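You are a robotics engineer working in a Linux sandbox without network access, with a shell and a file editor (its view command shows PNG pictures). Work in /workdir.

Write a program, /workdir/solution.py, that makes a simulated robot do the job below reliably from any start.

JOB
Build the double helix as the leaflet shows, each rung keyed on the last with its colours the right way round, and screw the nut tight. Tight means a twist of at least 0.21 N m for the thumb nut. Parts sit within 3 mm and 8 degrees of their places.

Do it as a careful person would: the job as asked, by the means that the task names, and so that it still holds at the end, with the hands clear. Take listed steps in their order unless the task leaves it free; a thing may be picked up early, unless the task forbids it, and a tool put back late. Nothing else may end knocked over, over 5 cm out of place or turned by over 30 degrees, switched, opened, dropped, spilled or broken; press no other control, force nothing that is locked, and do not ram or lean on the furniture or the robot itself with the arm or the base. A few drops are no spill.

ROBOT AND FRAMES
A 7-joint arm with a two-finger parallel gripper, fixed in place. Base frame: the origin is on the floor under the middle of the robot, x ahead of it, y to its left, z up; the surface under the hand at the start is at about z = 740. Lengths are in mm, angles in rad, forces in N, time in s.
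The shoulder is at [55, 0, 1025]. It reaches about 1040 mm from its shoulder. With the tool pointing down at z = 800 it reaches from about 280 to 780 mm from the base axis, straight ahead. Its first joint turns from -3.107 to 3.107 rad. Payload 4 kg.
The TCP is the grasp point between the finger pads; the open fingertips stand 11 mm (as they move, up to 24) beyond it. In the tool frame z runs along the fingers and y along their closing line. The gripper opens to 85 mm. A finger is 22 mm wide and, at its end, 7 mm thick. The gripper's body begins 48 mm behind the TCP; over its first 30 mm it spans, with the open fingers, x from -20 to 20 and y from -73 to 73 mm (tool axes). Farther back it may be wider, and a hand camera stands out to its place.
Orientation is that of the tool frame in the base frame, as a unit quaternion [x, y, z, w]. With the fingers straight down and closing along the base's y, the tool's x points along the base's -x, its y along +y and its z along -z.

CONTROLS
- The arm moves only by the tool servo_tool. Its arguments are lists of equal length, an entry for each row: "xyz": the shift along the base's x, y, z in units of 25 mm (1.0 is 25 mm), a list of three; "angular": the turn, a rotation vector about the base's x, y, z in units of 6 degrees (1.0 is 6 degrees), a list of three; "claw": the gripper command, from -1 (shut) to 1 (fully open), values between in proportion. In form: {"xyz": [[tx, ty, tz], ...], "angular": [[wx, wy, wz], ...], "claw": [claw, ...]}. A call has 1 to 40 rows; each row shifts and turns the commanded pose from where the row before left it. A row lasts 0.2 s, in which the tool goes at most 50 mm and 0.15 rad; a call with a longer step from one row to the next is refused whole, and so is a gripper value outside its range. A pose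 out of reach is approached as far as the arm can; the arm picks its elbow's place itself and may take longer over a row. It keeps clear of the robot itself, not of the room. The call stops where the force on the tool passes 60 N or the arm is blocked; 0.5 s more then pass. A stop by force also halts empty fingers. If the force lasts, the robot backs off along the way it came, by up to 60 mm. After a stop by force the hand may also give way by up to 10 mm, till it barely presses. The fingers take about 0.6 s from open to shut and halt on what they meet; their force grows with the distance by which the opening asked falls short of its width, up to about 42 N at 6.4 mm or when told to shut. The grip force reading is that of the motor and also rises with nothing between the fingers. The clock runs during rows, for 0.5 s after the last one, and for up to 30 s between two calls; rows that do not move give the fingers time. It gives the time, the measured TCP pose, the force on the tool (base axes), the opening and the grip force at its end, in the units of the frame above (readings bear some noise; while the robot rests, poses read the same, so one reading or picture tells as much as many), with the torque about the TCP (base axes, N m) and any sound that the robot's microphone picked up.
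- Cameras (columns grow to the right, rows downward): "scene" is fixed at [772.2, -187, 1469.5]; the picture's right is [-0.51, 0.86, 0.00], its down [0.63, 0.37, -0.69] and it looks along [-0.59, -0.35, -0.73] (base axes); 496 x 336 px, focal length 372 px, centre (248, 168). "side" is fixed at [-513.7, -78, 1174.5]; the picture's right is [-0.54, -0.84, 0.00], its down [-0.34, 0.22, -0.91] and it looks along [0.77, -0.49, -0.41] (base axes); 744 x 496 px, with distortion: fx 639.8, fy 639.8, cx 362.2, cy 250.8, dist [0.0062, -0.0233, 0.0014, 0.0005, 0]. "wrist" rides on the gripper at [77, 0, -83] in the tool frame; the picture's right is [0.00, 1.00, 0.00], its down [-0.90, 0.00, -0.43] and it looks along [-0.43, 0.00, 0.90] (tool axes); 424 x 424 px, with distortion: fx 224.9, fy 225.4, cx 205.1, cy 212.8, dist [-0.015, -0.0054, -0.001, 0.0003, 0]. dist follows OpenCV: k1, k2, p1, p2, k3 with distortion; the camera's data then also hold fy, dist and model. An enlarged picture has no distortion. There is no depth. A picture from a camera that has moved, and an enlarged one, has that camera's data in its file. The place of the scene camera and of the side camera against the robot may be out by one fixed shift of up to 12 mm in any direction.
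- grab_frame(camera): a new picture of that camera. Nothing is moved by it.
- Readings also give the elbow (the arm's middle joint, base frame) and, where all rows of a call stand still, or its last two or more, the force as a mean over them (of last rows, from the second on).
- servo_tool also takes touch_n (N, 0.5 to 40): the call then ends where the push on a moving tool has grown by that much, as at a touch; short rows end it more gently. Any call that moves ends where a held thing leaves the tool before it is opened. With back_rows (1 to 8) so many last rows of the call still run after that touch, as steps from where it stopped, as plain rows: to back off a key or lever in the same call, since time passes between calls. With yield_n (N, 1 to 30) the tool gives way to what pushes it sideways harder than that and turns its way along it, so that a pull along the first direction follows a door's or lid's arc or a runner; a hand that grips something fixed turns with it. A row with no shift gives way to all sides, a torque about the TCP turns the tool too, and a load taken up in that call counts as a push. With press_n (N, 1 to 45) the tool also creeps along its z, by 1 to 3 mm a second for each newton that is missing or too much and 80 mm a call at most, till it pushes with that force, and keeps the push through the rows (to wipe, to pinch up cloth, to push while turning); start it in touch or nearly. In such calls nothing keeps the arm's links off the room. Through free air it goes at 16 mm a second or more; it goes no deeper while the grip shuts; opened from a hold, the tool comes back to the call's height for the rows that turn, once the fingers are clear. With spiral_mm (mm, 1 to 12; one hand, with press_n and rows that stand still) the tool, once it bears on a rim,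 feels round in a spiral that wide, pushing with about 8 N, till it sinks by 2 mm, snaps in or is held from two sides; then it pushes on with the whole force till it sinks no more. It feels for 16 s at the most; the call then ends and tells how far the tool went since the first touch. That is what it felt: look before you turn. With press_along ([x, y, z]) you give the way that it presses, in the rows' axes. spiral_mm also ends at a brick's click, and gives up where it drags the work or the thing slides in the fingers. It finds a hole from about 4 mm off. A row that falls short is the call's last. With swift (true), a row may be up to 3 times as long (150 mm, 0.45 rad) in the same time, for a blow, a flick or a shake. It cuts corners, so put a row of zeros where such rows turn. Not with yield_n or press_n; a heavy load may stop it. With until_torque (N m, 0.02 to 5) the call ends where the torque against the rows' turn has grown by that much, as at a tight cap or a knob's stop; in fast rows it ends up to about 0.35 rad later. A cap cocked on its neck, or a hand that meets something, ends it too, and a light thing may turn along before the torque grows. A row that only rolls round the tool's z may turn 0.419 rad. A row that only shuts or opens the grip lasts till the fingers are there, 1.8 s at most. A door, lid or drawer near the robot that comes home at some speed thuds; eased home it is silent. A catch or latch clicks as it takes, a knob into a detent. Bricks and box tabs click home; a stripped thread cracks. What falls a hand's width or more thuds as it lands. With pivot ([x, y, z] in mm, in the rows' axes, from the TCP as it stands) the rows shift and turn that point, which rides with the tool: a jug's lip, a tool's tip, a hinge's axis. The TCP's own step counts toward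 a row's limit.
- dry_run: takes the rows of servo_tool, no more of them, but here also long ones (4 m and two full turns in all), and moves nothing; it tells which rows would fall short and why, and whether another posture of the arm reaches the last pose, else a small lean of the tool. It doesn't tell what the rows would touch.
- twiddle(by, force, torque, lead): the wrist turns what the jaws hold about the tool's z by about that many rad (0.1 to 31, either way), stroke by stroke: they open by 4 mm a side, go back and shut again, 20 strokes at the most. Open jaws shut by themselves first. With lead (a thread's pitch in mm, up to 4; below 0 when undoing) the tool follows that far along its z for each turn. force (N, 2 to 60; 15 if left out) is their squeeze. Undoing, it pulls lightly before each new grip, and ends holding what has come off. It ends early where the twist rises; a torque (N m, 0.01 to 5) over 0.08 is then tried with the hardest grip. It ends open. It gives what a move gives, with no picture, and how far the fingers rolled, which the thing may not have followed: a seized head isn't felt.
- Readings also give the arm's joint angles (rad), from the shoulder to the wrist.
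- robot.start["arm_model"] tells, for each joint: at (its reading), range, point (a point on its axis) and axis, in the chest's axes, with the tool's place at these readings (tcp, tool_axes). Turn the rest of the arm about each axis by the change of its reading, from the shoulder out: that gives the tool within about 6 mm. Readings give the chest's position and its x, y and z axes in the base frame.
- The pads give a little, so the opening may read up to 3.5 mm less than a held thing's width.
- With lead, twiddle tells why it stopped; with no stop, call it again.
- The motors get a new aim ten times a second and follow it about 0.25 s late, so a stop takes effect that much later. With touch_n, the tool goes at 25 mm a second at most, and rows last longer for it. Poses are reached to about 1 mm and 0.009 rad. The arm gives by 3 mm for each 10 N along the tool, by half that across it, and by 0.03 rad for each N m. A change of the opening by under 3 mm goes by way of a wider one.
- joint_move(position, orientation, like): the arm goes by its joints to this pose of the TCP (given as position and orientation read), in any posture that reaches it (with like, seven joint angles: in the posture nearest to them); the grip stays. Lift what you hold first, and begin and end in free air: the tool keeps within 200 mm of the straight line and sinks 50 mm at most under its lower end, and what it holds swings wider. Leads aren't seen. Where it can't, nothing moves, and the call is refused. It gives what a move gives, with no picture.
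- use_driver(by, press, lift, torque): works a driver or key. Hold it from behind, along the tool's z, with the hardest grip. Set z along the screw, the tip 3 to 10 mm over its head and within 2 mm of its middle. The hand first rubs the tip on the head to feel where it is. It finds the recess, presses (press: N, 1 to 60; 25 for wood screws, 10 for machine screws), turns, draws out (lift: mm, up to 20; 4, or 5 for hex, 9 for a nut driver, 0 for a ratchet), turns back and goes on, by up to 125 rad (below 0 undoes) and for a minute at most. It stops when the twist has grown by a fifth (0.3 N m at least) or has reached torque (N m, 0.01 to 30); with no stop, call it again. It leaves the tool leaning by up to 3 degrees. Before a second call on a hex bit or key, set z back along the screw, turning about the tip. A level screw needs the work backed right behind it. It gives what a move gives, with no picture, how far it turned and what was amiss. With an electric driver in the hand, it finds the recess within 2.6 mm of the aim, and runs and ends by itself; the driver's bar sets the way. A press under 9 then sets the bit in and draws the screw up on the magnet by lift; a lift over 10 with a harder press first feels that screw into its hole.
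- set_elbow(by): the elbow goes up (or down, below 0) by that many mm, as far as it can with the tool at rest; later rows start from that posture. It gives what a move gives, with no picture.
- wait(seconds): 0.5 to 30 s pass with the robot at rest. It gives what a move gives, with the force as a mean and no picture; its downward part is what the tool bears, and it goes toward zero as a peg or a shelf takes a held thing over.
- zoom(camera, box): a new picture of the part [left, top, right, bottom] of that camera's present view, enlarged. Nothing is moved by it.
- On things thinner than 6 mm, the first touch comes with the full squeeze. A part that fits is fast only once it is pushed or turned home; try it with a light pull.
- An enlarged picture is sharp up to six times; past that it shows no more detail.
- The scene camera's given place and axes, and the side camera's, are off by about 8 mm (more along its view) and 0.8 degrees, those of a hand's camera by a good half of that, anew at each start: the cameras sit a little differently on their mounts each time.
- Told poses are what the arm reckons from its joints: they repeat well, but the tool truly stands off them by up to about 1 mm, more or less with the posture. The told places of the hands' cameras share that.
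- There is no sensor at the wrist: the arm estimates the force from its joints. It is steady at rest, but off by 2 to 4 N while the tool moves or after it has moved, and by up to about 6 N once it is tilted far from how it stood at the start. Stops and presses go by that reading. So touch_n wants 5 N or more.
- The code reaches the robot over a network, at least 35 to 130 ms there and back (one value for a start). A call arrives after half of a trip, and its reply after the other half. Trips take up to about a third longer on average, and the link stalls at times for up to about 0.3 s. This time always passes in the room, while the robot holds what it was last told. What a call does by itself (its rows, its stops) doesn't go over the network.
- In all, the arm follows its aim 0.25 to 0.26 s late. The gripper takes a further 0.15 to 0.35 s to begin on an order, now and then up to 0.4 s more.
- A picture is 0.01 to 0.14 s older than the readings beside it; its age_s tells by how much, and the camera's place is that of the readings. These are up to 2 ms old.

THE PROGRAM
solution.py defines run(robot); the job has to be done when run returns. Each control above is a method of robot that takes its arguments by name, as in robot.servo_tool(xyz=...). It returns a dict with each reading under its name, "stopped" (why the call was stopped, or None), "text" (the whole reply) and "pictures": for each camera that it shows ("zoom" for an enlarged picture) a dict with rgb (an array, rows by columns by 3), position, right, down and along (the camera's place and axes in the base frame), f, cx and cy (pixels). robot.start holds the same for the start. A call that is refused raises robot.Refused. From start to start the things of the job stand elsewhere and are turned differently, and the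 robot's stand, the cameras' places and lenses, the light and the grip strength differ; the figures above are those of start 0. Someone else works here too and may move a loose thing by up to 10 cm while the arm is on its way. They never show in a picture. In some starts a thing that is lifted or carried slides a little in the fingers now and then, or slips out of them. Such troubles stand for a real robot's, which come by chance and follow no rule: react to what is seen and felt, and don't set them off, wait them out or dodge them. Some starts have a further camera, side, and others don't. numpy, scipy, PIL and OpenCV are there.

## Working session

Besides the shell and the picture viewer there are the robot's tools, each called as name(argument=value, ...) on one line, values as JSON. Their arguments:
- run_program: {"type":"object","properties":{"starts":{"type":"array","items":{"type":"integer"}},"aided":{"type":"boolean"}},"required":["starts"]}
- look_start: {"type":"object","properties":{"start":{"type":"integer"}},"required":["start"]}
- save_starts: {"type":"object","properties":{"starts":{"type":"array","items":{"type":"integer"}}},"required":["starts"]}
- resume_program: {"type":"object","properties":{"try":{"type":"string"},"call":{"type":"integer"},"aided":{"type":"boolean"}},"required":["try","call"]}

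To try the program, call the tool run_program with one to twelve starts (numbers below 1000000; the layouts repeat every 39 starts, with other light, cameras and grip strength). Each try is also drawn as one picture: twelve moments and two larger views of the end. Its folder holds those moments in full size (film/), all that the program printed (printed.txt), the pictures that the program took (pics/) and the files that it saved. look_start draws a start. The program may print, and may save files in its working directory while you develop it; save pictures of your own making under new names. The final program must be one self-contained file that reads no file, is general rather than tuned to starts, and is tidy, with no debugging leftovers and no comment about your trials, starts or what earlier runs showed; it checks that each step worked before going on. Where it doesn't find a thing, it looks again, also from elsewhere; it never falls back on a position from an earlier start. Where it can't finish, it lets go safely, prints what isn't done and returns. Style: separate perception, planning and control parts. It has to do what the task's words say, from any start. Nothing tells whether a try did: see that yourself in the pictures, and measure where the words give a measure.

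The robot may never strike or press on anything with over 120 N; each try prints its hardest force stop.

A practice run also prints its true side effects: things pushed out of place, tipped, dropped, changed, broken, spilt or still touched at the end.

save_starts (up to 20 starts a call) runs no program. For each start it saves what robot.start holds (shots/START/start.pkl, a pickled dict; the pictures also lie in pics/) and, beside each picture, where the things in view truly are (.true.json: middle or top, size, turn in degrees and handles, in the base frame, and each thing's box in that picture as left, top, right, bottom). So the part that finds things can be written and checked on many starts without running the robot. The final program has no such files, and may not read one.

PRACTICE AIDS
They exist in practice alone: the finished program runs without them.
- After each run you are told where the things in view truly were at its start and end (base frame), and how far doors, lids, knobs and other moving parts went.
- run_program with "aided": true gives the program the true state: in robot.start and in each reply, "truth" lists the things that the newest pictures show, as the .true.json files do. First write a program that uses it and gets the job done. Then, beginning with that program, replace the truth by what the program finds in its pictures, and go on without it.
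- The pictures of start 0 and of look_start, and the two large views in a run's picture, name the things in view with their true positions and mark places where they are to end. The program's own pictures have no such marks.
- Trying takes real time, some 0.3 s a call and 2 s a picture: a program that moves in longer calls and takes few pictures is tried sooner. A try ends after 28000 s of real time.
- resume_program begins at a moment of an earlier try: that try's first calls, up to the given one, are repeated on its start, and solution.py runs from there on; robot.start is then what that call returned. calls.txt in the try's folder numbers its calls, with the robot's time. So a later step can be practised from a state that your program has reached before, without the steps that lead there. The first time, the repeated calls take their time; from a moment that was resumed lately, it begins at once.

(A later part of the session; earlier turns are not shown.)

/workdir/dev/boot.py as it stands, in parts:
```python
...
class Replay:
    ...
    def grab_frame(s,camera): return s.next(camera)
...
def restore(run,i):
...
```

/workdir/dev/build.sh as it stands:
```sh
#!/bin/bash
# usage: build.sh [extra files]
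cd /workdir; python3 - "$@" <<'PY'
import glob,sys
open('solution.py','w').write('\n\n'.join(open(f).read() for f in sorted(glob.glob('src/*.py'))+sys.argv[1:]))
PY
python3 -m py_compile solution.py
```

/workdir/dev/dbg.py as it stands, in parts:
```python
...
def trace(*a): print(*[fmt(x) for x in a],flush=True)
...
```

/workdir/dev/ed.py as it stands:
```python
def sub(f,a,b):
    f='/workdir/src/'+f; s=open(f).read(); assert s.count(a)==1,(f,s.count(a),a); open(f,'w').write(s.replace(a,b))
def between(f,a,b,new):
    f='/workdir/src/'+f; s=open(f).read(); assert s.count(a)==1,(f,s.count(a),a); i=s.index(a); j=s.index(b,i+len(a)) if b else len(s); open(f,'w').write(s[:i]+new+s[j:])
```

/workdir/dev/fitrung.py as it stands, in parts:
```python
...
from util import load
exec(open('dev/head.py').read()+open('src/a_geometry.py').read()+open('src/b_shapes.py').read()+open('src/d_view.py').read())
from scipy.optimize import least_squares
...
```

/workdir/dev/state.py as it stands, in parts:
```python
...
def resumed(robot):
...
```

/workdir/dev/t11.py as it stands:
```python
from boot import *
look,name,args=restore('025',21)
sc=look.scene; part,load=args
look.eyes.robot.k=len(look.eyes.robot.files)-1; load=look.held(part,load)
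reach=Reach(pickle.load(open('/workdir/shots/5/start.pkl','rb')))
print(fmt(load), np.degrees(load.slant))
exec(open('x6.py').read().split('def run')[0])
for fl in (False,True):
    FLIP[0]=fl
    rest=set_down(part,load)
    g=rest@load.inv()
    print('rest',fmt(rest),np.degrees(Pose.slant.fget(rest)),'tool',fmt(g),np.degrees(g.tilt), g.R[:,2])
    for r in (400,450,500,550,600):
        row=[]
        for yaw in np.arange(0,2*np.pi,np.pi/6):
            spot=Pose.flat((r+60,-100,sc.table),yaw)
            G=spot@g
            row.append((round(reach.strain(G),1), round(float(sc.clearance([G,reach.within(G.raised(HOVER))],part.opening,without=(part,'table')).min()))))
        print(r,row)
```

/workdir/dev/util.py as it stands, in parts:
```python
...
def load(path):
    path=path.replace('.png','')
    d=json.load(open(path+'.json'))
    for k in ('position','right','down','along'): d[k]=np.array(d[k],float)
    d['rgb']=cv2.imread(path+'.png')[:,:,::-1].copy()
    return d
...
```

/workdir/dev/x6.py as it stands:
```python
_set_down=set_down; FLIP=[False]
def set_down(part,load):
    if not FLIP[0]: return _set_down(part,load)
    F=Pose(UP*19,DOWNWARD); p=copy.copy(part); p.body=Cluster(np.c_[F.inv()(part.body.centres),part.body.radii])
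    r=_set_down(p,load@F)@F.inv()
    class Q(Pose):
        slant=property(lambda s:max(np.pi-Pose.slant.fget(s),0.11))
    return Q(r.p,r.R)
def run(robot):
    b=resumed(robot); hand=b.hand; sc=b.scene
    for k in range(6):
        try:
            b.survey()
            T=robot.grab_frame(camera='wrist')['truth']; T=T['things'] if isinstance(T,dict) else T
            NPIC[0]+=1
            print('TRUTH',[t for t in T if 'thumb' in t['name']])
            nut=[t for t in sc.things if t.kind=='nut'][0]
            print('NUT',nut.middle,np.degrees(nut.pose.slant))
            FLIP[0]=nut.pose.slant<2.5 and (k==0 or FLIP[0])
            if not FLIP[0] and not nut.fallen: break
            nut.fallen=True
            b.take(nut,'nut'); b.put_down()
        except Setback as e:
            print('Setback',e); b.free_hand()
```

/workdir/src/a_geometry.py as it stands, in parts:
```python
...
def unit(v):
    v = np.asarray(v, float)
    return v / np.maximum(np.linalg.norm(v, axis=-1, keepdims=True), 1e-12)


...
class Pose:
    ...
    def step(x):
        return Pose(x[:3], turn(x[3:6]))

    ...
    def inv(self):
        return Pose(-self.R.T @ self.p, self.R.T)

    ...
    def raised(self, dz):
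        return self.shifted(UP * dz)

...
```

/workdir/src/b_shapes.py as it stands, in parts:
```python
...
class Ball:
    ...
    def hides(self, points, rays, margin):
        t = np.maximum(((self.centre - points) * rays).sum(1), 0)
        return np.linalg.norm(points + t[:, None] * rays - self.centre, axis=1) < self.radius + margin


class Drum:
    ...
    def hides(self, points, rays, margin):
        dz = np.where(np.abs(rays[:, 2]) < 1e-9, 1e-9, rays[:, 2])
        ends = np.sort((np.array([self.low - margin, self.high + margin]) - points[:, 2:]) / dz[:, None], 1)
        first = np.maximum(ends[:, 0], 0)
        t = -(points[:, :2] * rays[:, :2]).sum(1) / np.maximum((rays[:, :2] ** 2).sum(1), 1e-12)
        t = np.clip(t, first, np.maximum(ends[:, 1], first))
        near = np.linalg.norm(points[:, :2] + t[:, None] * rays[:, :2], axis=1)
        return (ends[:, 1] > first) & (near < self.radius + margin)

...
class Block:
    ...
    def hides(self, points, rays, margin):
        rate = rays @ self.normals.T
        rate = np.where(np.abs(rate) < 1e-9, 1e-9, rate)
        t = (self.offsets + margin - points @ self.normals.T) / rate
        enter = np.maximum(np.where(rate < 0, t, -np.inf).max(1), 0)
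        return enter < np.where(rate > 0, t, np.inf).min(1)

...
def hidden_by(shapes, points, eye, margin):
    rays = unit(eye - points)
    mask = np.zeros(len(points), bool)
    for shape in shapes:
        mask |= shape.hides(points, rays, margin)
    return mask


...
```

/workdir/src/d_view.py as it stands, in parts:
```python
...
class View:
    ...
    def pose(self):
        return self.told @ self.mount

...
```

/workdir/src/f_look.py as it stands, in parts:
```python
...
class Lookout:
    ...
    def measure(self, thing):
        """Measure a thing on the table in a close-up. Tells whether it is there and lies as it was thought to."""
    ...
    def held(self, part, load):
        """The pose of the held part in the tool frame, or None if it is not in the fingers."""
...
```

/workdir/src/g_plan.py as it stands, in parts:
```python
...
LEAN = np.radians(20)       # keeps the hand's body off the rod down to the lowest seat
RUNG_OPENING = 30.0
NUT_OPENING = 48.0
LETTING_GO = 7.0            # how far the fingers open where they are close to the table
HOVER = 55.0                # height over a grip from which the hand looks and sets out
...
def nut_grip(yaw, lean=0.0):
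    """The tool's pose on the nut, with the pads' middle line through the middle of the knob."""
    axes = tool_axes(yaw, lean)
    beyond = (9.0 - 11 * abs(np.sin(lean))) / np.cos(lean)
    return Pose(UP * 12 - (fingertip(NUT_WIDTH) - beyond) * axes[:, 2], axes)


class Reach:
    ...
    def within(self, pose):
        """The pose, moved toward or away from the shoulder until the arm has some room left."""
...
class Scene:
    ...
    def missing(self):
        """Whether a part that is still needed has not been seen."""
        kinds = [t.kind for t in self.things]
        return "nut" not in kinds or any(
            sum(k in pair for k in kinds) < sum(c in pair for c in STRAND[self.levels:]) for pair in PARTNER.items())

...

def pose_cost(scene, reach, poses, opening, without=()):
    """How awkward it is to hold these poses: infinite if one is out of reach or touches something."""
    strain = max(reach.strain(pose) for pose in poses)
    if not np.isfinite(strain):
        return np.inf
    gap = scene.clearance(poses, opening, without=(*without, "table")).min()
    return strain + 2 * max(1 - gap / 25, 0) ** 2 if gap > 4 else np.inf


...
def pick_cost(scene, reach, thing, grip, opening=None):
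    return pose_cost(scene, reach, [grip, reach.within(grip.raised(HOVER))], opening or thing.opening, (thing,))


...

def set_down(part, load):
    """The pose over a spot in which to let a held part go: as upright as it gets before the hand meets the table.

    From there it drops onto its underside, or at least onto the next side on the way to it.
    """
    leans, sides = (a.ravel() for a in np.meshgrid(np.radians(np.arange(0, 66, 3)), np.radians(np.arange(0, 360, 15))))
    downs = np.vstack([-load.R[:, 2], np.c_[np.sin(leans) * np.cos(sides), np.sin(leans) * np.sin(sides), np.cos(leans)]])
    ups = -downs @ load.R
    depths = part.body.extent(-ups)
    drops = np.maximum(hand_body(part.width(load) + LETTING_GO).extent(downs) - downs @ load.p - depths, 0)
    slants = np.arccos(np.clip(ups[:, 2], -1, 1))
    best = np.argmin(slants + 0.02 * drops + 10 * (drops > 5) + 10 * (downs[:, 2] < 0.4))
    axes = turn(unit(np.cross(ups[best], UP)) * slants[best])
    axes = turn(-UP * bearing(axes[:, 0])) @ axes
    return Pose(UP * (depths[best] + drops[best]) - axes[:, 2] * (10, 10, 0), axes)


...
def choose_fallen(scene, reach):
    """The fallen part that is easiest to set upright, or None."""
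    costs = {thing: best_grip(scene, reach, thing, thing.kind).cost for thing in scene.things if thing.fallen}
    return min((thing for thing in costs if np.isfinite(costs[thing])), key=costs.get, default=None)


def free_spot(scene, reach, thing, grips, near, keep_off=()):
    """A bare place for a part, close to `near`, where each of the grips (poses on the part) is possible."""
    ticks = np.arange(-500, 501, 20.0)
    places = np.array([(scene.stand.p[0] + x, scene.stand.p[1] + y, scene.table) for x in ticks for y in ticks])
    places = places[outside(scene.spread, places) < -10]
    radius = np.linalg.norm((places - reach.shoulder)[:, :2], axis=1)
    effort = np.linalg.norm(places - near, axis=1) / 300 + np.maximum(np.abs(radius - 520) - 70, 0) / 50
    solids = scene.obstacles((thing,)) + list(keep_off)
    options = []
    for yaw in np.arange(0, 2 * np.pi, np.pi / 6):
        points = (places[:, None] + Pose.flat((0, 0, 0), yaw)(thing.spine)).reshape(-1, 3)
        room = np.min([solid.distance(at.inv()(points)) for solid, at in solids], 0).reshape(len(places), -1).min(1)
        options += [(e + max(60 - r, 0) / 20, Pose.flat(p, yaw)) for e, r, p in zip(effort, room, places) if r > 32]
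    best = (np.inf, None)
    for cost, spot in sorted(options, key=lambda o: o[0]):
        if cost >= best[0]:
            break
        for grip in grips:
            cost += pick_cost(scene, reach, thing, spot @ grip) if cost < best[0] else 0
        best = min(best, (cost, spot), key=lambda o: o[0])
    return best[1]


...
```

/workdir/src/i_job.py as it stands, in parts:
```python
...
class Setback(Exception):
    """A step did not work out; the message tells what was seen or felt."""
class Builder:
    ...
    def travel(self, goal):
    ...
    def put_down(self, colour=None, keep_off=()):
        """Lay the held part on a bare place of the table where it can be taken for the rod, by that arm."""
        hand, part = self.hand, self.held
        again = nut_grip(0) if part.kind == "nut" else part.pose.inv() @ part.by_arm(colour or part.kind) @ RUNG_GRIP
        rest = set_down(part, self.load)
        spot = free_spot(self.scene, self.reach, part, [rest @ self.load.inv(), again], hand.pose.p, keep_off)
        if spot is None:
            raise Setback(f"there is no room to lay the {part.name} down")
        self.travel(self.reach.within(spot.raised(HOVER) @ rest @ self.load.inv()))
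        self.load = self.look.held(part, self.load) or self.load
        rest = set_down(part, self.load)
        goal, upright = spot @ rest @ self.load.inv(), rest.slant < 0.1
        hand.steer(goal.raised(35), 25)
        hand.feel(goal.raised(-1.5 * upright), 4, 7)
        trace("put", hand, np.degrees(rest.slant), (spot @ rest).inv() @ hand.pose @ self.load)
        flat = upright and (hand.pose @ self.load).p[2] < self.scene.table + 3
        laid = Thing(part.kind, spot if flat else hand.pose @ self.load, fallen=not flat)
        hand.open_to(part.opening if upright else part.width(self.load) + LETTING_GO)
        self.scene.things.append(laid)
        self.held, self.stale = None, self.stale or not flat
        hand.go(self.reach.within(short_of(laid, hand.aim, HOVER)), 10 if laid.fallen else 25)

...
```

```bash
cd /workdir/dev && cat > e1.py <<'EOF'
from ed import *
sub('g_plan.py','''def pose_cost(scene, reach, poses, opening, without=()):
''','''def pose_cost(scene, reach, poses, opening, without=(), exact=False):
''')
sub('g_plan.py','''without=(*without, "table")).min()''','''without=(*without, "table"), exact=exact).min()''')
sub('g_plan.py','''def set_down(part, load):
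    """The pose over a spot in which to let a held part go: as upright as it gets before the hand meets the table.

    From there it drops onto its underside, or at least onto the next side on the way to it.
    """
    leans, sides = (a.ravel() for a in np.meshgrid(np.radians(np.arange(0, 66, 3)), np.radians(np.arange(0, 360, 15))))
''','''def set_down(part, load, steepest=MOST_LEAN):
    """The pose over a spot in which to let a held part go: as upright as it gets before the hand meets the table.

    From there it drops onto its underside, or at least onto the next side on the way to it.
    """
    leans, sides = (a.ravel() for a in np.meshgrid(np.arange(0, steepest, 0.05), np.radians(np.arange(0, 360, 15))))
''')
sub('g_plan.py','10 * (downs[:, 2] < 0.4))','10 * (downs[:, 2] < np.cos(steepest)))')
sub('g_plan.py','''RUNG_OPENING = 30.0
''','''MOST_LEAN = np.radians(65)  # of the hand over the table
RUNG_OPENING = 30.0
''')
between('g_plan.py','def free_spot(','    ticks =','''def free_spot(scene, reach, thing, release, again, near, keep_off=()):
    """A bare place for a part, close to `near`, where it can be let go and taken again (tool poses over the place)."""
''')
sub('g_plan.py','''        for grip in grips:
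            cost += pick_cost(scene, reach, thing, spot @ grip) if cost < best[0] else 0
''','''        path = [spot @ release, reach.within((spot @ release).raised(HOVER))]
        cost += pose_cost(scene, reach, path, thing.opening, (thing,), exact=True)
        cost += pick_cost(scene, reach, thing, spot @ again) if cost < best[0] else 0
''')
sub('i_job.py','''        rest = set_down(part, self.load)
        spot = free_spot(self.scene, self.reach, part, [rest @ self.load.inv(), again], hand.pose.p, keep_off)
        if spot is None:
            raise Setback(f"there is no room to lay the {part.name} down")
        self.travel(self.reach.within(spot.raised(HOVER) @ rest @ self.load.inv()))
        self.load = self.look.held(part, self.load) or self.load
        rest = set_down(part, self.load)
''','''        for lean in np.multiply(MOST_LEAN, (1, 0.7, 0.4)):
            release = set_down(part, self.load, lean) @ self.load.inv()
            spot = free_spot(self.scene, self.reach, part, release, again, hand.pose.p, keep_off)
            if spot is not None:
                break
        else:
            raise Setback(f"there is no room to lay the {part.name} down")
        self.travel(self.reach.within(spot.raised(HOVER) @ release))
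        self.load = self.look.held(part, self.load) or self.load
        rest = set_down(part, self.load, lean)
''')
EOF
python e1.py && sed -i 's/def set_down(part,load):/def set_down(part,load,s=MOST_LEAN):/; s/_set_down(part,load)/_set_down(part,load,s)/; s/_set_down(p,load@F)/_set_down(p,load@F,s)/' x6.py && cat >> t11.py <<'EOF'
    for lean in np.multiply(MOST_LEAN,(1,.7,.4)):
        t0=time.process_time(); rel=set_down(part,load,lean)@load.inv()
        trace(np.degrees(rel.tilt),free_spot(sc,reach,part,rel,nut_grip(0),look.eyes.hand.pose.p),time.process_time()-t0)
EOF
python t11.py | grep -v '^[456]..\ \['; cat t_work.py
```

```text
held 0.99 <11.6 0.2 14.7|-5.8 -60.0 9.3>
<11.6 0.2 14.7|-5.8 -60.0 9.3> 60.29440109319579
rest <-9.0 2.2 12.0|11.4 67.3 -0.0> 68.16292224655835 tool <-13.2 2.9 30.2|0.0 51.6 167.8> 51.56620156177411 [ 0.77 -0.17 -0.62]
51.57 <560.5 -56.0 739.7|0.0 0.0 120.0> 0.15
42.97 <540.5 -96.0 739.7|0.0 0.0 -120.0> 0.08
25.78 <540.5 -76.0 739.7|0.0 0.0 0.0> 0.02
rest <0.0 0.0 22.8|0.0 0.0 0.0> 180.0 tool <-18.4 -1.3 20.0|-3.0 -60.2 7.5> 60.29440109319579 [ 0.87  0.06 -0.5 ]
60.29 <560.5 -56.0 739.7|0.0 0.0 90.0> 0.31
42.97 <540.5 -76.0 739.7|0.0 0.0 120.0> 0.03
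25.78 <540.5 -76.0 739.7|0.0 0.0 120.0> 0.03
from boot import *
def scene_of(i):
    st=pickle.load(open(f'/workdir/shots/{i}/start.pkl','rb')); reach=Reach(st); T=truth(i); sc=Scene()
    pose=lambda t:Pose.flat((*t['centre'][:2],740),np.radians(t['yaw']))
    sc.stand=pose([t for t in T if 'helix stand' in t['name']][0])
    v=View(st['pictures']['scene']); sc.leaflet,q=find_leaflet([v],740,sc.stand.p,420)
    sc.things=[Thing('nut' if 'nut' in t['name'] else t['name'].split()[0],pose(t)) for t in T if 'rung' in t['name'] or 'thumb nut' in t['name']]
    sc.mark_ground(reach.shoulder)
    return sc,reach
if __name__=='__main__':
  for i in range(20):
    sc,reach=scene_of(i); t=time.time()
    ok=stand_is_workable(sc,reach); out=[i,np.linalg.norm((sc.stand.p-reach.shoulder)[:2]),work_cost(sc,reach),ok]
    if not ok:
        g=stand_place(sc,reach); out+=[g and (g.p-sc.stand.p).round()]; sc.stand=g or sc.stand
    for level in range(10):
        sc.levels=level; c=choose_rung(sc,reach)
        if c is None: out.append('NONE'); break
        cost,kind,g=best_grip(sc,reach,*c)
        if cost>=DETOUR:
            th=Thing(kind,c[0].by_arm(kind)); sc.things.remove(c[0])
            spot=free_spot(sc,reach,th,[th.pose.inv()@g,th.pose.inv()@th.by_arm(c[1])@RUNG_GRIP],g.p)
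            out.append(c[1][0]+'*%.1f/%s'%(cost,spot and int(np.linalg.norm(spot.p-g.p))))
        else:
            out.append(c[1][0]); sc.things.remove(c[0])
    g=best_grip(sc,reach,sc.things[0],'nut')
    trace(*out,'nut',g[0],time.time()-t)grep: warning: stray \ before white space
```

```bash
cd /workdir && dev/build.sh dev/dbg.py dev/state.py dev/x6.py && cat dev/mkresume.py && cat runs/021_start5/printed.txt | tail -12 | cut -c1-220; tail -3 runs/021_start5/calls.txt | cut -c1-200
```

```text
# usage: mkresume.py run snap  -> dev/state.py with restore_into(builder)
import sys,glob,pickle,base64
sn=pickle.load(open(glob.glob(f'/workdir/runs/{sys.argv[1]}*/snaps.pkl')[0],'rb'))[int(sys.argv[2])]
open('/workdir/dev/state.py','w').write('''
import base64
SN=pickle.loads(base64.b64decode(%r))
def dec(x):
    k=x[0]
    if k=='P': return Pose(x[1],x[2])
    if k=='T': return Thing(x[1],dec(x[2]),*x[3:])
    if k=='L': return [dec(y) for y in x[1]]
    return x[1]
def resumed(robot):
    if 'wrist' not in robot.start.get('pictures',{}): robot.start.setdefault('pictures',{}).update(robot.grab_frame(camera='wrist')['pictures'])
    w=robot.wait(seconds=0.5)
    for k in w:
        if k!='pictures': robot.start.setdefault(k,w[k])
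    if 'arm_model' not in robot.start: robot.start['arm_model']=%r
    b=Builder(robot); sc=b.scene
    for k in ('stand','leaflet','things'): setattr(sc,k,dec(SN[k]))
    sc.table,sc.levels=SN['table'],SN['levels']
    for k in ('spread','ground'): setattr(sc,k,None if SN[k] is None else ConvexHull(SN[k]))
    b.eyes.mount,b.eyes.calibrated=dec(SN['mount']),SN['cal']
    b.hand.claw=-1 if robot.start['gripper_force']>10 else min(b.hand.opening/42.5-1,1)
    b.middle=bearing(sc.stand.p-b.reach.shoulder)
    return b
'''%(base64.b64encode(pickle.dumps(sn)),pickle.load(open('/workdir/shots/0/start.pkl','rb'))['arm_model']))
#32 held held 0.99 <-0.1 -0.5 26.4|0.2 -0.0 -135.1>
travel True t421 <489.4 -264.4 1024.4|-0.1 -0.0 -35.6> e[ 0.3 -0.2 -0.3] F[0.9, 1.2, -1.5] o32.0 j[-0.7  0.5 -0.3  1.3  0.2  1.4 -0.2]   [591.31 1.37 0.98 -0.08]
!! t422 <489.4 -264.4 1024.4|-0.1 -0.0 -35.6> e[ 0.3 -0.2 -0.3] F[0.7, 0.8, -1.2] o48.1 j[-0.7  0.5 -0.3  1.3  0.2  1.4 -0.2]  ['heard: thud']
travel True t429 <420.5 -262.3 1155.0|-0.3 -20.1 -35.6> e[-0.6 -0.4 -0.6] F[-0.6, -1.1, -2.2] o84.9 j[-0.9  0.1 -0.3  1.5  0.   1.2 -0. ]   [541.51 1.23 0.94 -0.00]
DROP 2 nut [ 49.  12. 260.] [('thu', array([49., 12., 25.]), 99.0, 0, [756.0, 775.0])] 11
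travel True t437 <347.6 -247.3 823.2|-0.1 19.9 16.3> e[-0.2 -0.4 -0.2] F[-1.1, -0.5, 0.9] o30.4 j[-0.7  0.7 -0.3  1.8  0.5  1.   0.4]   [455.13 0.94 0.77 0.57]
#33 neighbours #34 measure measure green 0.95 <-0.4 -0.0 0.3|-0.1 -0.0 -0.0>
shut t442 <347.4 -247.2 769.1|0.1 19.9 15.8> e[-0.3 -0.5  0.3] F[-1.1, -0.2, 1.2] o14.0 j[-0.7  0.8 -0.3  1.9  0.5  0.9  0.3]  
#35 held held 0.87 <-21.0 -0.1 39.0|-0.4 19.7 0.1>
travel True t449 <478.3 -284.9 1019.0|0.6 19.5 -19.2> e[-0.6 -0.4 -0.3] F[-0.7, 0.9, 0.2] o14.0 j[-0.6  0.8 -0.2  0.8  0.2  1.9  0.2]   [672.33 1.86 0.96 0.22]
travel True t458 <420.9 -262.3 1155.9|-0.2 -20.2 -35.6> e[-0.2 -0.4  0.3] F[-1.4, -0.6, -0.9] o85.1 j[-0.8  0.1 -0.2  1.5  0.   1.2 -0. ]   [541.51 1.23 0.94 -0.00]
DROP 3 blue [  7.   3. 250.] [('gre', array([-18.,  91.,  17.]), 59.0, 25, [728.0, 786.0]), ('gre', array([ -98., -107.,   15.]), 128.0, 86, [724.0, 785.0]), ('gre', array([ 53., 127.,  15.]), 130.0, 86, [724.0, 785.0])]
270 456.4 s servo_tool
271 457.6 s wait
272 457.8 s grab_frame
```

resume_program(try="020_start5", call=37, aided=true)

```text
start 5: the program ran to its end; ended at 420 s after 195 calls; force stops 0; side effects: none; picture: runs/026_start5/film.png
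truly, at the start (base frame, mm): helix stand middle [441.0, -276.0, 847.0], turned -118.0 degrees; red and yellow rung middle [330.0, -101.0, 752.0], turned -71.0 degrees; green and blue rung middle [120.0, -368.0, 753.0], turned 152.0 degrees; red and yellow rung middle [342.0, -376.0, 753.0], turned -46.0 degrees; green and blue rung middle [521.0, 59.0, 753.0], turned 125.0 degrees; green and blue rung middle [233.0, -224.0, 753.0], turned -41.0 degrees; red and yellow rung middle [565.0, -216.0, 753.0], turned 132.0 degrees; green and blue rung middle [183.0, -287.0, 753.0], turned 144.0 degrees; red and yellow rung middle [308.0, -478.0, 753.0], turned -35.0 degrees; red and yellow rung middle [646.0, -158.0, 753.0], turned -43.0 degrees; green and blue rung middle [420.0, -49.0, 753.0], turned -39.0 degrees; thumb nut middle [655.0, -5.0, 749.0], turned 130.0 degrees; helix leaflet middle [586.0, -519.0, 873.0], turned -145.0 degrees
truly, at the end (base frame, mm): helix stand middle [441.0, -276.0, 847.0], turned -118.0 degrees; red and yellow rung middle [330.0, -101.0, 752.0], turned -71.0 degrees; green and blue rung middle [120.0, -368.0, 753.0], turned 152.0 degrees; red and yellow rung middle [342.0, -376.0, 753.0], turned -46.0 degrees; green and blue rung middle [521.0, 59.0, 753.0], turned 125.0 degrees; green and blue rung middle [233.0, -224.0, 753.0], turned -41.0 degrees; red and yellow rung middle [565.0, -216.0, 753.0], turned 132.0 degrees; green and blue rung middle [183.0, -287.0, 753.0], turned 144.0 degrees; red and yellow rung middle [308.0, -478.0, 753.0], turned -35.0 degrees; red and yellow rung middle [646.0, -158.0, 753.0], turned -43.0 degrees; green and blue rung middle [420.0, -49.0, 753.0], turned -39.0 degrees; thumb nut middle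 [578.0, -38.0, 749.0], turned 58.0 degrees; short thermometer middle [878.0, 91.0, 848.0], turned -135.0 degrees; short thermometer middle [925.0, 48.0, 848.0], turned -135.0 degrees; small white disc middle [905.0, 177.0, 750.0], turned 5.0 degrees; helix leaflet middle [586.0, -519.0, 873.0], turned -145.0 degrees
.3, -0.3] o45.3 j[-0.4  1.2  0.2  1.  -0.7  1.6 -0.6]   [653.73 1.58 0.85 -0.69]
#35 neighbours #36 measure measure fallen nut 0.00 <577.6 -38.2 759.0|-0.3 -0.0 28.4>
Setback the nut is not as it was seen
travel True t375 <503.9 -32.8 1135.3|-0.1 -19.8 -4.3> e[-0.9  1.7  0. ] F[-0.2, -1.1, -1.1] o45.3 j[ 0.1  0.1  0.2  1.6 -0.   1.2  0. ]   [525.83 1.16 0.92 0.00]
#37 nut travel True t382 <407.6 -250.8 1127.5|0.2 -43.0 -36.0> e[-0.6  1.8  1.1] F[-1.0, 0.9, -1.8] o85.1 j[-0.2 -0.2  0.3  2.1  0.2  0.6 -0.2]   [394.54 0.55 0.52 -0.00]
#38 nut travel True t385 <421.1 -260.4 1136.3|0.0 -20.2 -35.8> e[0.  1.5 1. ] F[-0.9, -0.4, -1.7] o85.1 j[-0.2  0.1  0.5  1.6 -0.   1.2  0. ]   [525.83 1.16 0.92 -0.00]
#39 nut travel True t391 <230.5 -410.2 1136.4|0.2 -20.3 -67.3> e[-0.4  1.8  1.1] F[-0.3, -0.7, -0.9] o85.1 j[-0.5  0.   0.8  1.6 -0.1  1.2  0.1]   [525.83 1.16 0.92 0.00]
#40 nut leaflet 1.00 <529.9 -440.1 743.3|0.3 -0.0 -144.8>
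stock 4 <440.5 -276.0 739.7|0.0 0.0 -117.8> [[green <520.2 59.2 739.6|0.0 0.0 125.5>] [red <564.9 -216.4 739.6|0.0 0.0 132.6>] [green <119.8 -367.9 739.6|0.0 0.0 153.1>] [red <308.1 -477.4 739.6|0.0 0.0 -34.5>] [red <645.3 -157.8 739.6|0.0 0.0 -41.9>] [red <342.1 -376.3 739.6|0.0 0.0 -45.1>] [red <329.0 -101.0 739.6|0.0 0.0 -69.8>] [green <181.8 -285.9 739.6|0.0 0.0 144.9>] [green <420.0 -49.2 739.6|0.0 0.0 -37.8>] [green <232.2 -223.5 739.6|0.0 0.0 -39.5>]]
travel True t401 <483.4 88.4 1036.9|0.1 -20.3 11.8> e[-1.1  1.4  1.6] F[-1.9, -0.6, -0.7] o85.1 j[ 0.2  0.1  0.   1.9 -0.   0.8  0. ]   [444.62 0.84 0.74 0.00]
travel True t406 <466.8 -146.6 1036.7|0.2 -20.3 -20.1> e[-0.2  1.8  1.4] F[-0.1, -0.1, -0.3] o85.1 j[-0.1  0.1  0.3  1.9 -0.   0.8  0. ]   [444.62 0.84 0.74 0.00]
travel True t410 <623.3 -39.9 1037.3|-0.1 -20.3 -4.1> e[-0.4  1.8  2. ] F[-1.0, -0.5, 0.6] o85.1 j[ 0.1  0.4  0.3  1.5 -0.1  0.9  0.1]   [549.03 0.93 0.80 -0.00]
#41 from_all_round all round green 0.86 <520.3 59.1 739.8|-0.3 0.1 124.6> 0.37
all round nut 0.85 <577.7 -38.2 758.7|-0.3 0.1 27.9> 179.69
TRUTH [{'name': 'thumb nut', 'centre': [578.0, -38.0, 749.0], 'size': [32.0, 32.0, 19.0], 'yaw': 58.0, 'tilt': 180, 'foot_top_z': [740.0, 759.0]}]
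NUT [577.67 -38.3  748.75] 179.68735498122624
travel True t420 <589.4 -87.9 802.1|-0.1 44.7 -76.9> e[-0.2  2.1  1.8] F[-0.5, 1.9, -0.7] o45.3 j[-0.4  1.2  0.3  1.  -0.8  1.7 -0.6]   [652.55 1.57 0.85 -0.70]
#42 neighbours #43 measure measure fallen nut 0.00 <577.7 -38.2 758.7|-0.3 0.1 27.9>
Setback the nut is not as it was seen
```

```bash
cd /workdir && cut -c1-200 runs/026_start5/printed.txt | grep -v "^stock\|^#[0-9]* nut travel" | sed -n 20,70p; ls runs/026_start5/pics | grep png | tail -3
```

```text
#11 from_all_round all round nut 0.80 <632.4 -4.1 753.9|77.4 54.4 -21.3> 89.91
TRUTH [{'name': 'thumb nut', 'centre': [629.0, -13.0, 755.0], 'size': [32.0, 32.0, 19.0], 'yaw': -21.0, 'tilt': 90, 'foot_top_z': [734.0, 776.0]}]
NUT [628.83 -13.44 753.9 ] 89.90605361554529
travel True t196 <629.2 4.8 824.8|-5.1 14.8 67.8> e[0.1 0.2 0.8] F[-1.5, -1.8, -0.5] o45.3 j[ 0.4  0.9  0.5  1.3 -0.1  1.   1.2]   [588.19 1.05 0.83 0.87]
#12 neighbours #13 measure measure fallen nut 0.98 <632.7 -4.5 754.3|77.9 52.9 -21.4>
shut t201 <628.0 -10.8 771.2|-7.2 15.1 67.2> e[-0.1 -0.3 -0.3] F[-0.2, -0.7, 0.7] o30.8 j[ 0.4  1.   0.5  1.4 -0.1  0.9  1.2]  
#14 held held 0.97 <12.3 0.3 13.6|-39.6 -64.7 47.5>
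travel True t209 <575.8 -52.3 813.5|0.0 -63.0 76.0> e[-0.6 -1.   0.1] F[-0.9, 1.4, -1.6] o30.8 j[-0.8  1.2 -0.4  1.4 -0.7  1.2  2.4]   [556.15 1.38 0.52 2.58]
#15 held held 0.99 <12.1 0.0 14.2|-39.4 -64.7 47.4>
put t212 <576.3 -51.4 760.2|-0.0 -63.2 76.1> e[-0.3  0.4  1.8] F[-2.0, 1.1, 3.4] o30.8 j[-0.8  1.3 -0.4  1.4 -0.7  1.1  2.5]   11.91 <-0.2 -0.4 -1.9|0.0 0.2 -0.0>
travel True t222 <504.5 -34.2 1135.2|-0.1 -20.3 -4.2> e[-0.3  0.3 -0.1] F[0.0, -1.3, -0.6] o37.5 j[ 0.   0.1  0.1  1.6 -0.   1.2  0. ]   [525.83 1.16 0.92 0.00]
#19 nut leaflet 1.00 <530.0 -440.0 743.3|0.2 -0.0 -144.8>
travel True t248 <486.1 90.3 1035.8|0.1 -20.1 12.0> e[-0.2  1.2  0.5] F[-0.6, -0.9, -1.1] o85.1 j[ 0.2  0.1 -0.   1.9 -0.   0.8  0. ]   [446.24 0.84 0.74 0.00]
travel True t252 <469.1 -144.9 1035.4|0.1 -20.2 -19.6> e[-0.9  1.6  0.1] F[-1.6, 0.2, -0.2] o85.1 j[-0.1  0.1  0.3  1.9 -0.   0.8  0. ]   [446.24 0.84 0.74 -0.00]
travel True t257 <625.9 -37.6 1035.8|-0.0 -20.3 -3.8> e[-0.3  1.3  0.5] F[-2.1, -0.7, -0.3] o85.1 j[ 0.1  0.4  0.2  1.5 -0.1  0.9  0.1]   [550.94 0.94 0.81 0.00]
#20 from_all_round all round green 0.80 <520.1 59.2 739.5|-0.0 0.1 124.6> 0.06
all round nut 0.81 <577.7 -38.2 758.3|-0.4 0.1 -1.6> 179.62
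TRUTH [{'name': 'thumb nut', 'centre': [578.0, -38.0, 749.0], 'size': [32.0, 32.0, 19.0], 'yaw': 58.0, 'tilt': 180, 'foot_top_z': [740.0, 759.0]}]
NUT [577.64 -38.27 748.33] 179.61880504774163
travel True t266 <590.1 -90.1 802.1|-0.4 44.5 -76.8> e[-0.4  1.4  0.4] F[-2.8, 2.4, 0.3] o45.3 j[-0.4  1.2  0.2  1.  -0.7  1.6 -0.6]   [655.87 1.59 0.85 -0.70]
#21 neighbours #22 measure measure fallen nut 0.00 <577.7 -38.2 758.3|-0.4 0.1 -1.6>
Setback the nut is not as it was seen
travel True t272 <504.1 -33.4 1134.9|0.2 -20.2 -4.6> e[-0.7  1.1 -0.4] F[0.7, -0.4, -0.4] o45.3 j[ 0.1  0.1  0.2  1.6 -0.   1.2  0. ]   [525.83 1.16 0.92 0.00]
#26 nut leaflet 1.00 <529.6 -440.0 743.0|0.2 -0.0 -144.8>
travel True t298 <483.6 87.9 1035.8|0.0 -20.1 11.6> e[-0.8  0.9  0.5] F[0.7, 0.1, -0.6] o85.1 j[ 0.2  0.1  0.   1.9 -0.   0.8  0. ]   [444.60 0.84 0.74 0.00]
travel True t303 <466.6 -147.2 1035.8|0.1 -20.3 -19.9> e[-0.4  1.2  0.5] F[-1.2, -0.2, -1.0] o85.1 j[-0.1  0.1  0.3  1.9 -0.   0.8  0. ]   [444.60 0.84 0.74 0.00]
travel True t308 <623.1 -40.6 1035.9|-0.2 -19.9 -4.2> e[-0.5  1.1  0.6] F[-0.2, -0.6, -1.3] o85.1 j[ 0.1  0.4  0.2  1.5 -0.1  0.9  0.1]   [549.00 0.93 0.80 -0.00]
#27 from_all_round all round green 0.87 <520.1 59.2 739.6|-0.4 -0.1 124.6> 0.38
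all round nut 0.87 <577.5 -38.2 758.5|-0.1 -0.1 27.9> 179.84
TRUTH [{'name': 'thumb nut', 'centre': [578.0, -38.0, 749.0], 'size': [32.0, 32.0, 19.0], 'yaw': 58.0, 'tilt': 180, 'foot_top_z': [740.0, 759.0]}]
NUT [577.56 -38.24 748.5 ] 179.84417593997003
travel True t317 <589.1 -88.7 799.8|0.1 44.8 -77.1> e[-0.2  1.5 -0.1] F[0.2, 0.0, -1.0] o45.3 j[-0.4  1.2  0.2  1.  -0.7  1.6 -0.6]   [652.35 1.57 0.84 -0.69]
#28 neighbours #29 measure measure fallen nut 0.00 <577.5 -38.2 758.5|-0.1 -0.1 27.9>
Setback the nut is not as it was seen
travel True t324 <504.6 -32.7 1135.3|0.2 -20.3 -4.5> e[-0.2  1.8  0. ] F[-0.8, -1.6, -1.0] o45.3 j[ 0.1  0.1  0.2  1.6 -0.   1.2  0. ]   [525.83 1.16 0.92 0.00]
#33 nut leaflet 1.00 <529.7 -439.9 743.2|0.2 -0.0 -144.8>
travel True t350 <483.8 88.5 1036.7|0.0 -20.2 11.8> e[-0.6  1.5  1.4] F[-1.8, -0.1, -0.2] o85.1 j[ 0.2  0.1  0.   1.9 -0.   0.8  0. ]   [444.55 0.84 0.74 0.00]
travel True t355 <466.5 -146.8 1036.4|-0.1 -20.3 -19.9> e[-0.4  1.6  1.1] F[0.6, -0.6, -0.1] o85.1 j[-0.1  0.1  0.3  1.9 -0.   0.8  0. ]   [444.55 0.84 0.74 0.00]
travel True t359 <623.3 -39.9 1036.4|-0.1 -20.2 -4.1> e[-0.3  1.8  1.1] F[-0.6, -0.5, -0.9] o85.1 j[ 0.1  0.4  0.2  1.5 -0.1  0.9  0.1]   [548.94 0.93 0.80 0.00]
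#34 from_all_round all round green 0.84 <520.3 59.1 740.2|-0.2 0.1 124.6> 0.20
all round nut 0.83 <577.6 -38.2 759.0|-0.3 -0.0 28.4> 179.69
TRUTH [{'name': 'thumb nut', 'centre': [578.0, -38.0, 749.0], 'size': [32.0, 32.0, 19.0], 'yaw': 58.0, 'tilt': 180, 'foot_top_z': [740.0, 759.0]}]
NUT [577.66 -38.27 749.03] 179.6936903036692
travel True t368 <589.9 -88.2 801.9|0.1 44.4 -76.5> e[0.1 1.7 1.3] F[-1.4, 2.3, -0.3] o45.3 j[-0.4  1.2  0.2  1.  -0.7  1.6 -0.6]   [653.73 1.58 0.85 -0.69]
#35 neighbours #36 measure measure fallen nut 0.00 <577.6 -38.2 759.0|-0.3 -0.0 28.4>
Setback the nut is not as it was seen
travel True t375 <503.9 -32.8 1135.3|-0.1 -19.8 -4.3> e[-0.9  1.7  0. ] F[-0.2, -1.1, -1.1] o45.3 j[ 0.1  0.1  0.2  1.6 -0.   1.2  0. ]   [525.83 1.16 0.92 0.00]
#40 nut leaflet 1.00 <529.9 -440.1 743.3|0.3 -0.0 -144.8>
travel True t401 <483.4 88.4 1036.9|0.1 -20.3 11.8> e[-1.1  1.4  1.6] F[-1.9, -0.6, -0.7] o85.1 j[ 0.2  0.1  0.   1.9 -0.   0.8  0. ]   [444.62 0.84 0.74 0.00]
travel True t406 <466.8 -146.6 1036.7|0.2 -20.3 -20.1> e[-0.2  1.8  1.4] F[-0.1, -0.1, -0.3] o85.1 j[-0.1  0.1  0.3  1.9 -0.   0.8  0. ]   [444.62 0.84 0.74 0.00]
travel True t410 <623.3 -39.9 1037.3|-0.1 -20.3 -4.1> e[-0.4  1.8  2. ] F[-1.0, -0.5, 0.6] o85.1 j[ 0.1  0.4  0.3  1.5 -0.1  0.9  0.1]   [549.03 0.93 0.80 -0.00]
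260_wrist.png
265_wrist.png
266_zoom.png
```

```bash
cd /workdir/dev && python - <<'EOF'
import cv2,numpy as np
a=cv2.imread('/workdir/runs/026_start5/pics/265_wrist.png'); b=cv2.imread('/workdir/runs/026_start5/pics/266_zoom.png')
b=cv2.resize(b,(a.shape[1],a.shape[0])); cv2.imwrite('/workdir/dev/o.png',np.hstack([a,b]))
EOF
```

```text
(no output)
```

View /workdir/dev/o.png

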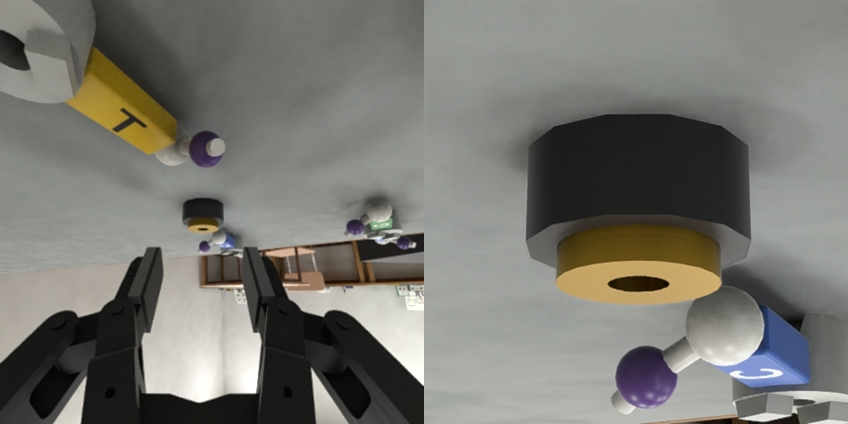

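```bash
cd /workdir/dev && cat > e2.py <<'EOF'
from ed import *
sub('b_shapes.py','''        t = np.maximum(((self.centre - points) * rays).sum(1), 0)
''','''        t = np.clip(((self.centre - points) * rays).sum(1) / (rays ** 2).sum(1), 0, 1)
''')
sub('b_shapes.py','''        first = np.maximum(ends[:, 0], 0)
''','''        first, last = np.maximum(ends[:, 0], 0), np.minimum(ends[:, 1], 1)
''')
sub('b_shapes.py','np.clip(t, first, np.maximum(ends[:, 1], first))','np.clip(t, first, np.maximum(last, first))')
sub('b_shapes.py','(ends[:, 1] > first) &','(last > first) &')
sub('b_shapes.py','return enter < np.where(rate > 0, t, np.inf).min(1)','return enter < np.minimum(np.where(rate > 0, t, np.inf).min(1), 1)')
sub('b_shapes.py','''    rays = unit(eye - points)
    mask = np.zeros(len(points), bool)
    for shape in shapes:
        mask |= shape.hides(points, rays, margin)
''','''    """Which points have one of the shapes, grown by `margin`, between them and the eye."""
    rays, mask = eye - points, np.zeros(len(points), bool)
    for shape in shapes:
        mask |= shape.hides(points, rays, margin)
''')
EOF
python e2.py; cat > t12.py <<'EOF'
from boot import *
look,name,args=restore('026',43)
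look.eyes.robot.k=len(look.eyes.robot.files)-1
print(look.measure(*args))
EOF
python t12.py; cd ..; dev/build.sh dev/dbg.py dev/state.py dev/x6.py; grep -n "" runs/026_start5/calls.txt | sed -n '150,165p'
```

```text
measure fallen nut 0.97 <577.8 -38.1 758.8|0.1 0.1 28.2>
True
150:150 278.0 s servo_tool
151:151 279.2 s wait
152:152 279.3 s grab_frame
153:153 281.7 s servo_tool
154:154 282.9 s wait
155:155 283.0 s grab_frame
156:156 287.2 s servo_tool
157:157 288.4 s wait
158:158 288.5 s grab_frame
159:159 288.9 s grab_frame
160:160 297.2 s servo_tool
161:161 298.5 s wait
162:162 298.6 s zoom
163:163 302.2 s servo_tool
164:164 303.4 s wait
165:165 303.5 s zoom
```

```bash
cd /workdir && awk '$2>208 && $2<224' runs/026_start5/calls.txt; cat > dev/x7.py <<'EOF'
def truth_now(robot):
    T=robot.grab_frame(camera='scene')['truth']; T=T['things'] if isinstance(T,dict) else T
    NPIC[0]+=1
    print('TRUTH',[(t['name'][:5],t['centre'],t['yaw'],t.get('tilt')) for t in T if t.get('tilt')])
def run(robot):
    b=resumed(robot); sc=b.scene
    for k in range(40):
        stale=b.stale
        try:
            b.step()
        except Setback as e:
            print('Setback',e); b.stale=True
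        if stale and not b.stale:
            truth_now(robot)
            trace('FALLEN',[(t.kind,t.pose,np.degrees(t.pose.slant)) for t in sc.things if t.fallen],sc.missing())
        if not b.stale and b.held is None and choose_fallen(sc,b.reach) is None: break
EOF
dev/build.sh dev/dbg.py dev/state.py dev/x7.py
```

```text
111 208.6 s wait
112 208.7 s zoom
113 209.5 s servo_tool
114 211.9 s servo_tool
115 213.6 s servo_tool
116 215.3 s servo_tool
117 220.4 s servo_tool
118 221.6 s wait
119 223.0 s servo_tool
120 223.1 s grab_frame
```

resume_program(try="026_start5", call=116, aided=true)

```text
start 5: the program ran to its end; ended at 399 s after 105 calls; force stops 0; side effects: none; picture: runs/027_start5/film.png
truly, at the start (base frame, mm): helix stand middle [441.0, -276.0, 847.0], turned -118.0 degrees; red and yellow rung middle [330.0, -101.0, 752.0], turned -71.0 degrees; green and blue rung middle [120.0, -368.0, 753.0], turned 152.0 degrees; red and yellow rung middle [342.0, -376.0, 753.0], turned -46.0 degrees; green and blue rung middle [521.0, 59.0, 753.0], turned 125.0 degrees; green and blue rung middle [233.0, -224.0, 753.0], turned -41.0 degrees; red and yellow rung middle [565.0, -216.0, 753.0], turned 132.0 degrees; green and blue rung middle [183.0, -287.0, 753.0], turned 144.0 degrees; red and yellow rung middle [308.0, -478.0, 753.0], turned -35.0 degrees; red and yellow rung middle [646.0, -158.0, 753.0], turned -43.0 degrees; green and blue rung middle [420.0, -49.0, 753.0], turned -39.0 degrees; thumb nut middle [655.0, -5.0, 749.0], turned 130.0 degrees; helix leaflet middle [586.0, -519.0, 873.0], turned -145.0 degrees
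truly, at the end (base frame, mm): helix stand middle [441.0, -276.0, 847.0], turned -118.0 degrees; red and yellow rung middle [330.0, -101.0, 752.0], turned -71.0 degrees; green and blue rung middle [120.0, -368.0, 753.0], turned 152.0 degrees; red and yellow rung middle [342.0, -376.0, 753.0], turned -46.0 degrees; green and blue rung middle [521.0, 59.0, 753.0], turned 125.0 degrees; green and blue rung middle [233.0, -224.0, 753.0], turned -41.0 degrees; red and yellow rung middle [565.0, -216.0, 753.0], turned 132.0 degrees; green and blue rung middle [183.0, -287.0, 753.0], turned 144.0 degrees; red and yellow rung middle [308.0, -478.0, 753.0], turned -35.0 degrees; red and yellow rung middle [646.0, -158.0, 753.0], turned -43.0 degrees; green and blue rung middle [420.0, -49.0, 753.0], turned -39.0 degrees; thumb nut middle [581.0, -36.0, 749.0], turned 150.0 degrees; short thermometer middle [878.0, 91.0, 848.0], turned -135.0 degrees; drilled block middle [902.0, 68.0, 762.0], turned -135.0 degrees; short thermometer middle [925.0, 48.0, 848.0], turned -135.0 degrees; small white disc middle [905.0, 177.0, 750.0], turned 5.0 degrees
85.1 j[-1.2 -0.2 -0.4  2.  -0.3  0.6  0.3]   [394.54 0.55 0.52 -0.00]
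#14 nut travel True t344 <420.6 -261.8 1136.5|-0.3 -20.3 -35.6> e[-0.5  0.1  1.2] F[-1.1, -0.1, -0.9] o85.1 j[-1.2  0.1 -0.6  1.6  0.1  1.2 -0.1]   [525.83 1.16 0.92 -0.00]
#15 nut travel True t350 <230.8 -411.7 1136.0|-0.1 -19.8 -67.2> e[-0.1  0.3  0.7] F[-1.2, 0.7, 0.0] o85.1 j[-1.5  0.1 -0.3  1.6  0.   1.2 -0. ]   [525.83 1.16 0.92 0.00]
#16 nut leaflet 1.00 <530.0 -439.7 743.3|0.2 -0.0 -144.8>
stock 4 <440.5 -276.0 739.7|0.0 0.0 -117.8> [[red <307.9 -477.4 739.6|0.0 0.0 -34.4>] [green <520.0 59.3 739.6|0.0 0.0 125.3>] [green <119.6 -367.8 739.6|0.0 0.0 153.2>] [red <564.7 -216.5 739.6|0.0 0.0 132.7>] [red <645.2 -158.0 739.6|0.0 0.0 -42.1>] [red <342.2 -375.8 739.6|0.0 0.0 -45.0>] [red <328.5 -100.1 739.6|0.0 0.0 -70.1>] [green <181.6 -285.8 739.6|0.0 0.0 144.3>] [green <419.5 -49.1 739.6|0.0 0.0 -37.7>] [green <232.2 -223.5 739.6|0.0 0.0 -39.4>]]
travel True t360 <490.5 72.1 1036.4|-0.3 -19.7 9.7> e[-0.8 -0.2  1.1] F[-0.1, -0.4, -0.2] o85.1 j[-0.6  0.2 -0.9  1.8  0.2  0.9 -0.2]   [447.58 0.84 0.74 0.00]
travel True t365 <464.7 -162.4 1036.2|-0.2 -20.0 -21.5> e[-1.1  0.3  0.9] F[-1.1, -0.1, -1.9] o85.1 j[-1.1  0.1 -0.8  1.8  0.2  0.8 -0.1]   [447.58 0.84 0.74 0.00]
travel True t370 <624.9 -60.0 1036.0|-0.2 -20.0 -6.3> e[-1.2  1.2  0.7] F[-2.4, -2.5, -1.0] o85.1 j[-0.6  0.5 -0.7  1.4  0.4  1.  -0.3]   [552.51 0.94 0.81 0.00]
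#17 from_all_round all round nut 0.88 <584.7 -60.5 754.2|72.0 64.0 173.3> 89.88
TRUTH [('thumb', [586.0, -51.0, 755.0], 174.0, 90), ('short', [878.0, 91.0, 848.0], -135.0, 2), ('short', [925.0, 48.0, 848.0], -135.0, 2)]
FALLEN [[nut <584.7 -60.5 754.2|72.0 64.0 173.3> 89.88]] False
travel True t380 <580.5 -9.6 820.4|-8.0 29.5 80.4> e[-0.8  0.8  1.4] F[-1.7, -0.6, -0.1] o45.3 j[-0.1  0.9 -0.7  1.5  1.1  1.3  0.4]   [526.90 0.97 0.65 0.72]
#18 neighbours #19 measure measure fallen nut 0.95 <584.9 -60.8 754.5|72.9 63.6 174.6>
shut t385 <585.0 -38.2 773.4|-8.4 29.7 80.1> e[0.1 0.3 1.5] F[-1.4, -1.4, 1.5] o29.9 j[-0.1  1.  -0.6  1.6  1.2  1.2  0.4]  
#20 held held 0.99 <-10.0 -0.4 27.4|19.3 -57.5 -22.8>
travel True t393 <576.7 -54.8 817.8|-3.1 -60.3 81.2> e[ 0.2 -0.3  0.9] F[-2.4, -0.2, -2.2] o29.9 j[-1.2  1.6 -1.4  1.4  0.5  1.1  1.5]   [559.61 1.37 0.55 2.58]
#21 held held 0.99 <-9.6 -0.6 27.6|18.9 -57.2 -22.1>
put t397 <577.0 -54.4 762.2|-3.2 -60.3 81.8> e[0.4 0.4 2. ] F[-0.3, 0.9, 3.0] o29.9 j[-1.2  1.7 -1.4  1.4  0.6  1.1  1.6]   0.00 <0.5 -0.3 0.5|-0.0 -0.2 0.3>
```

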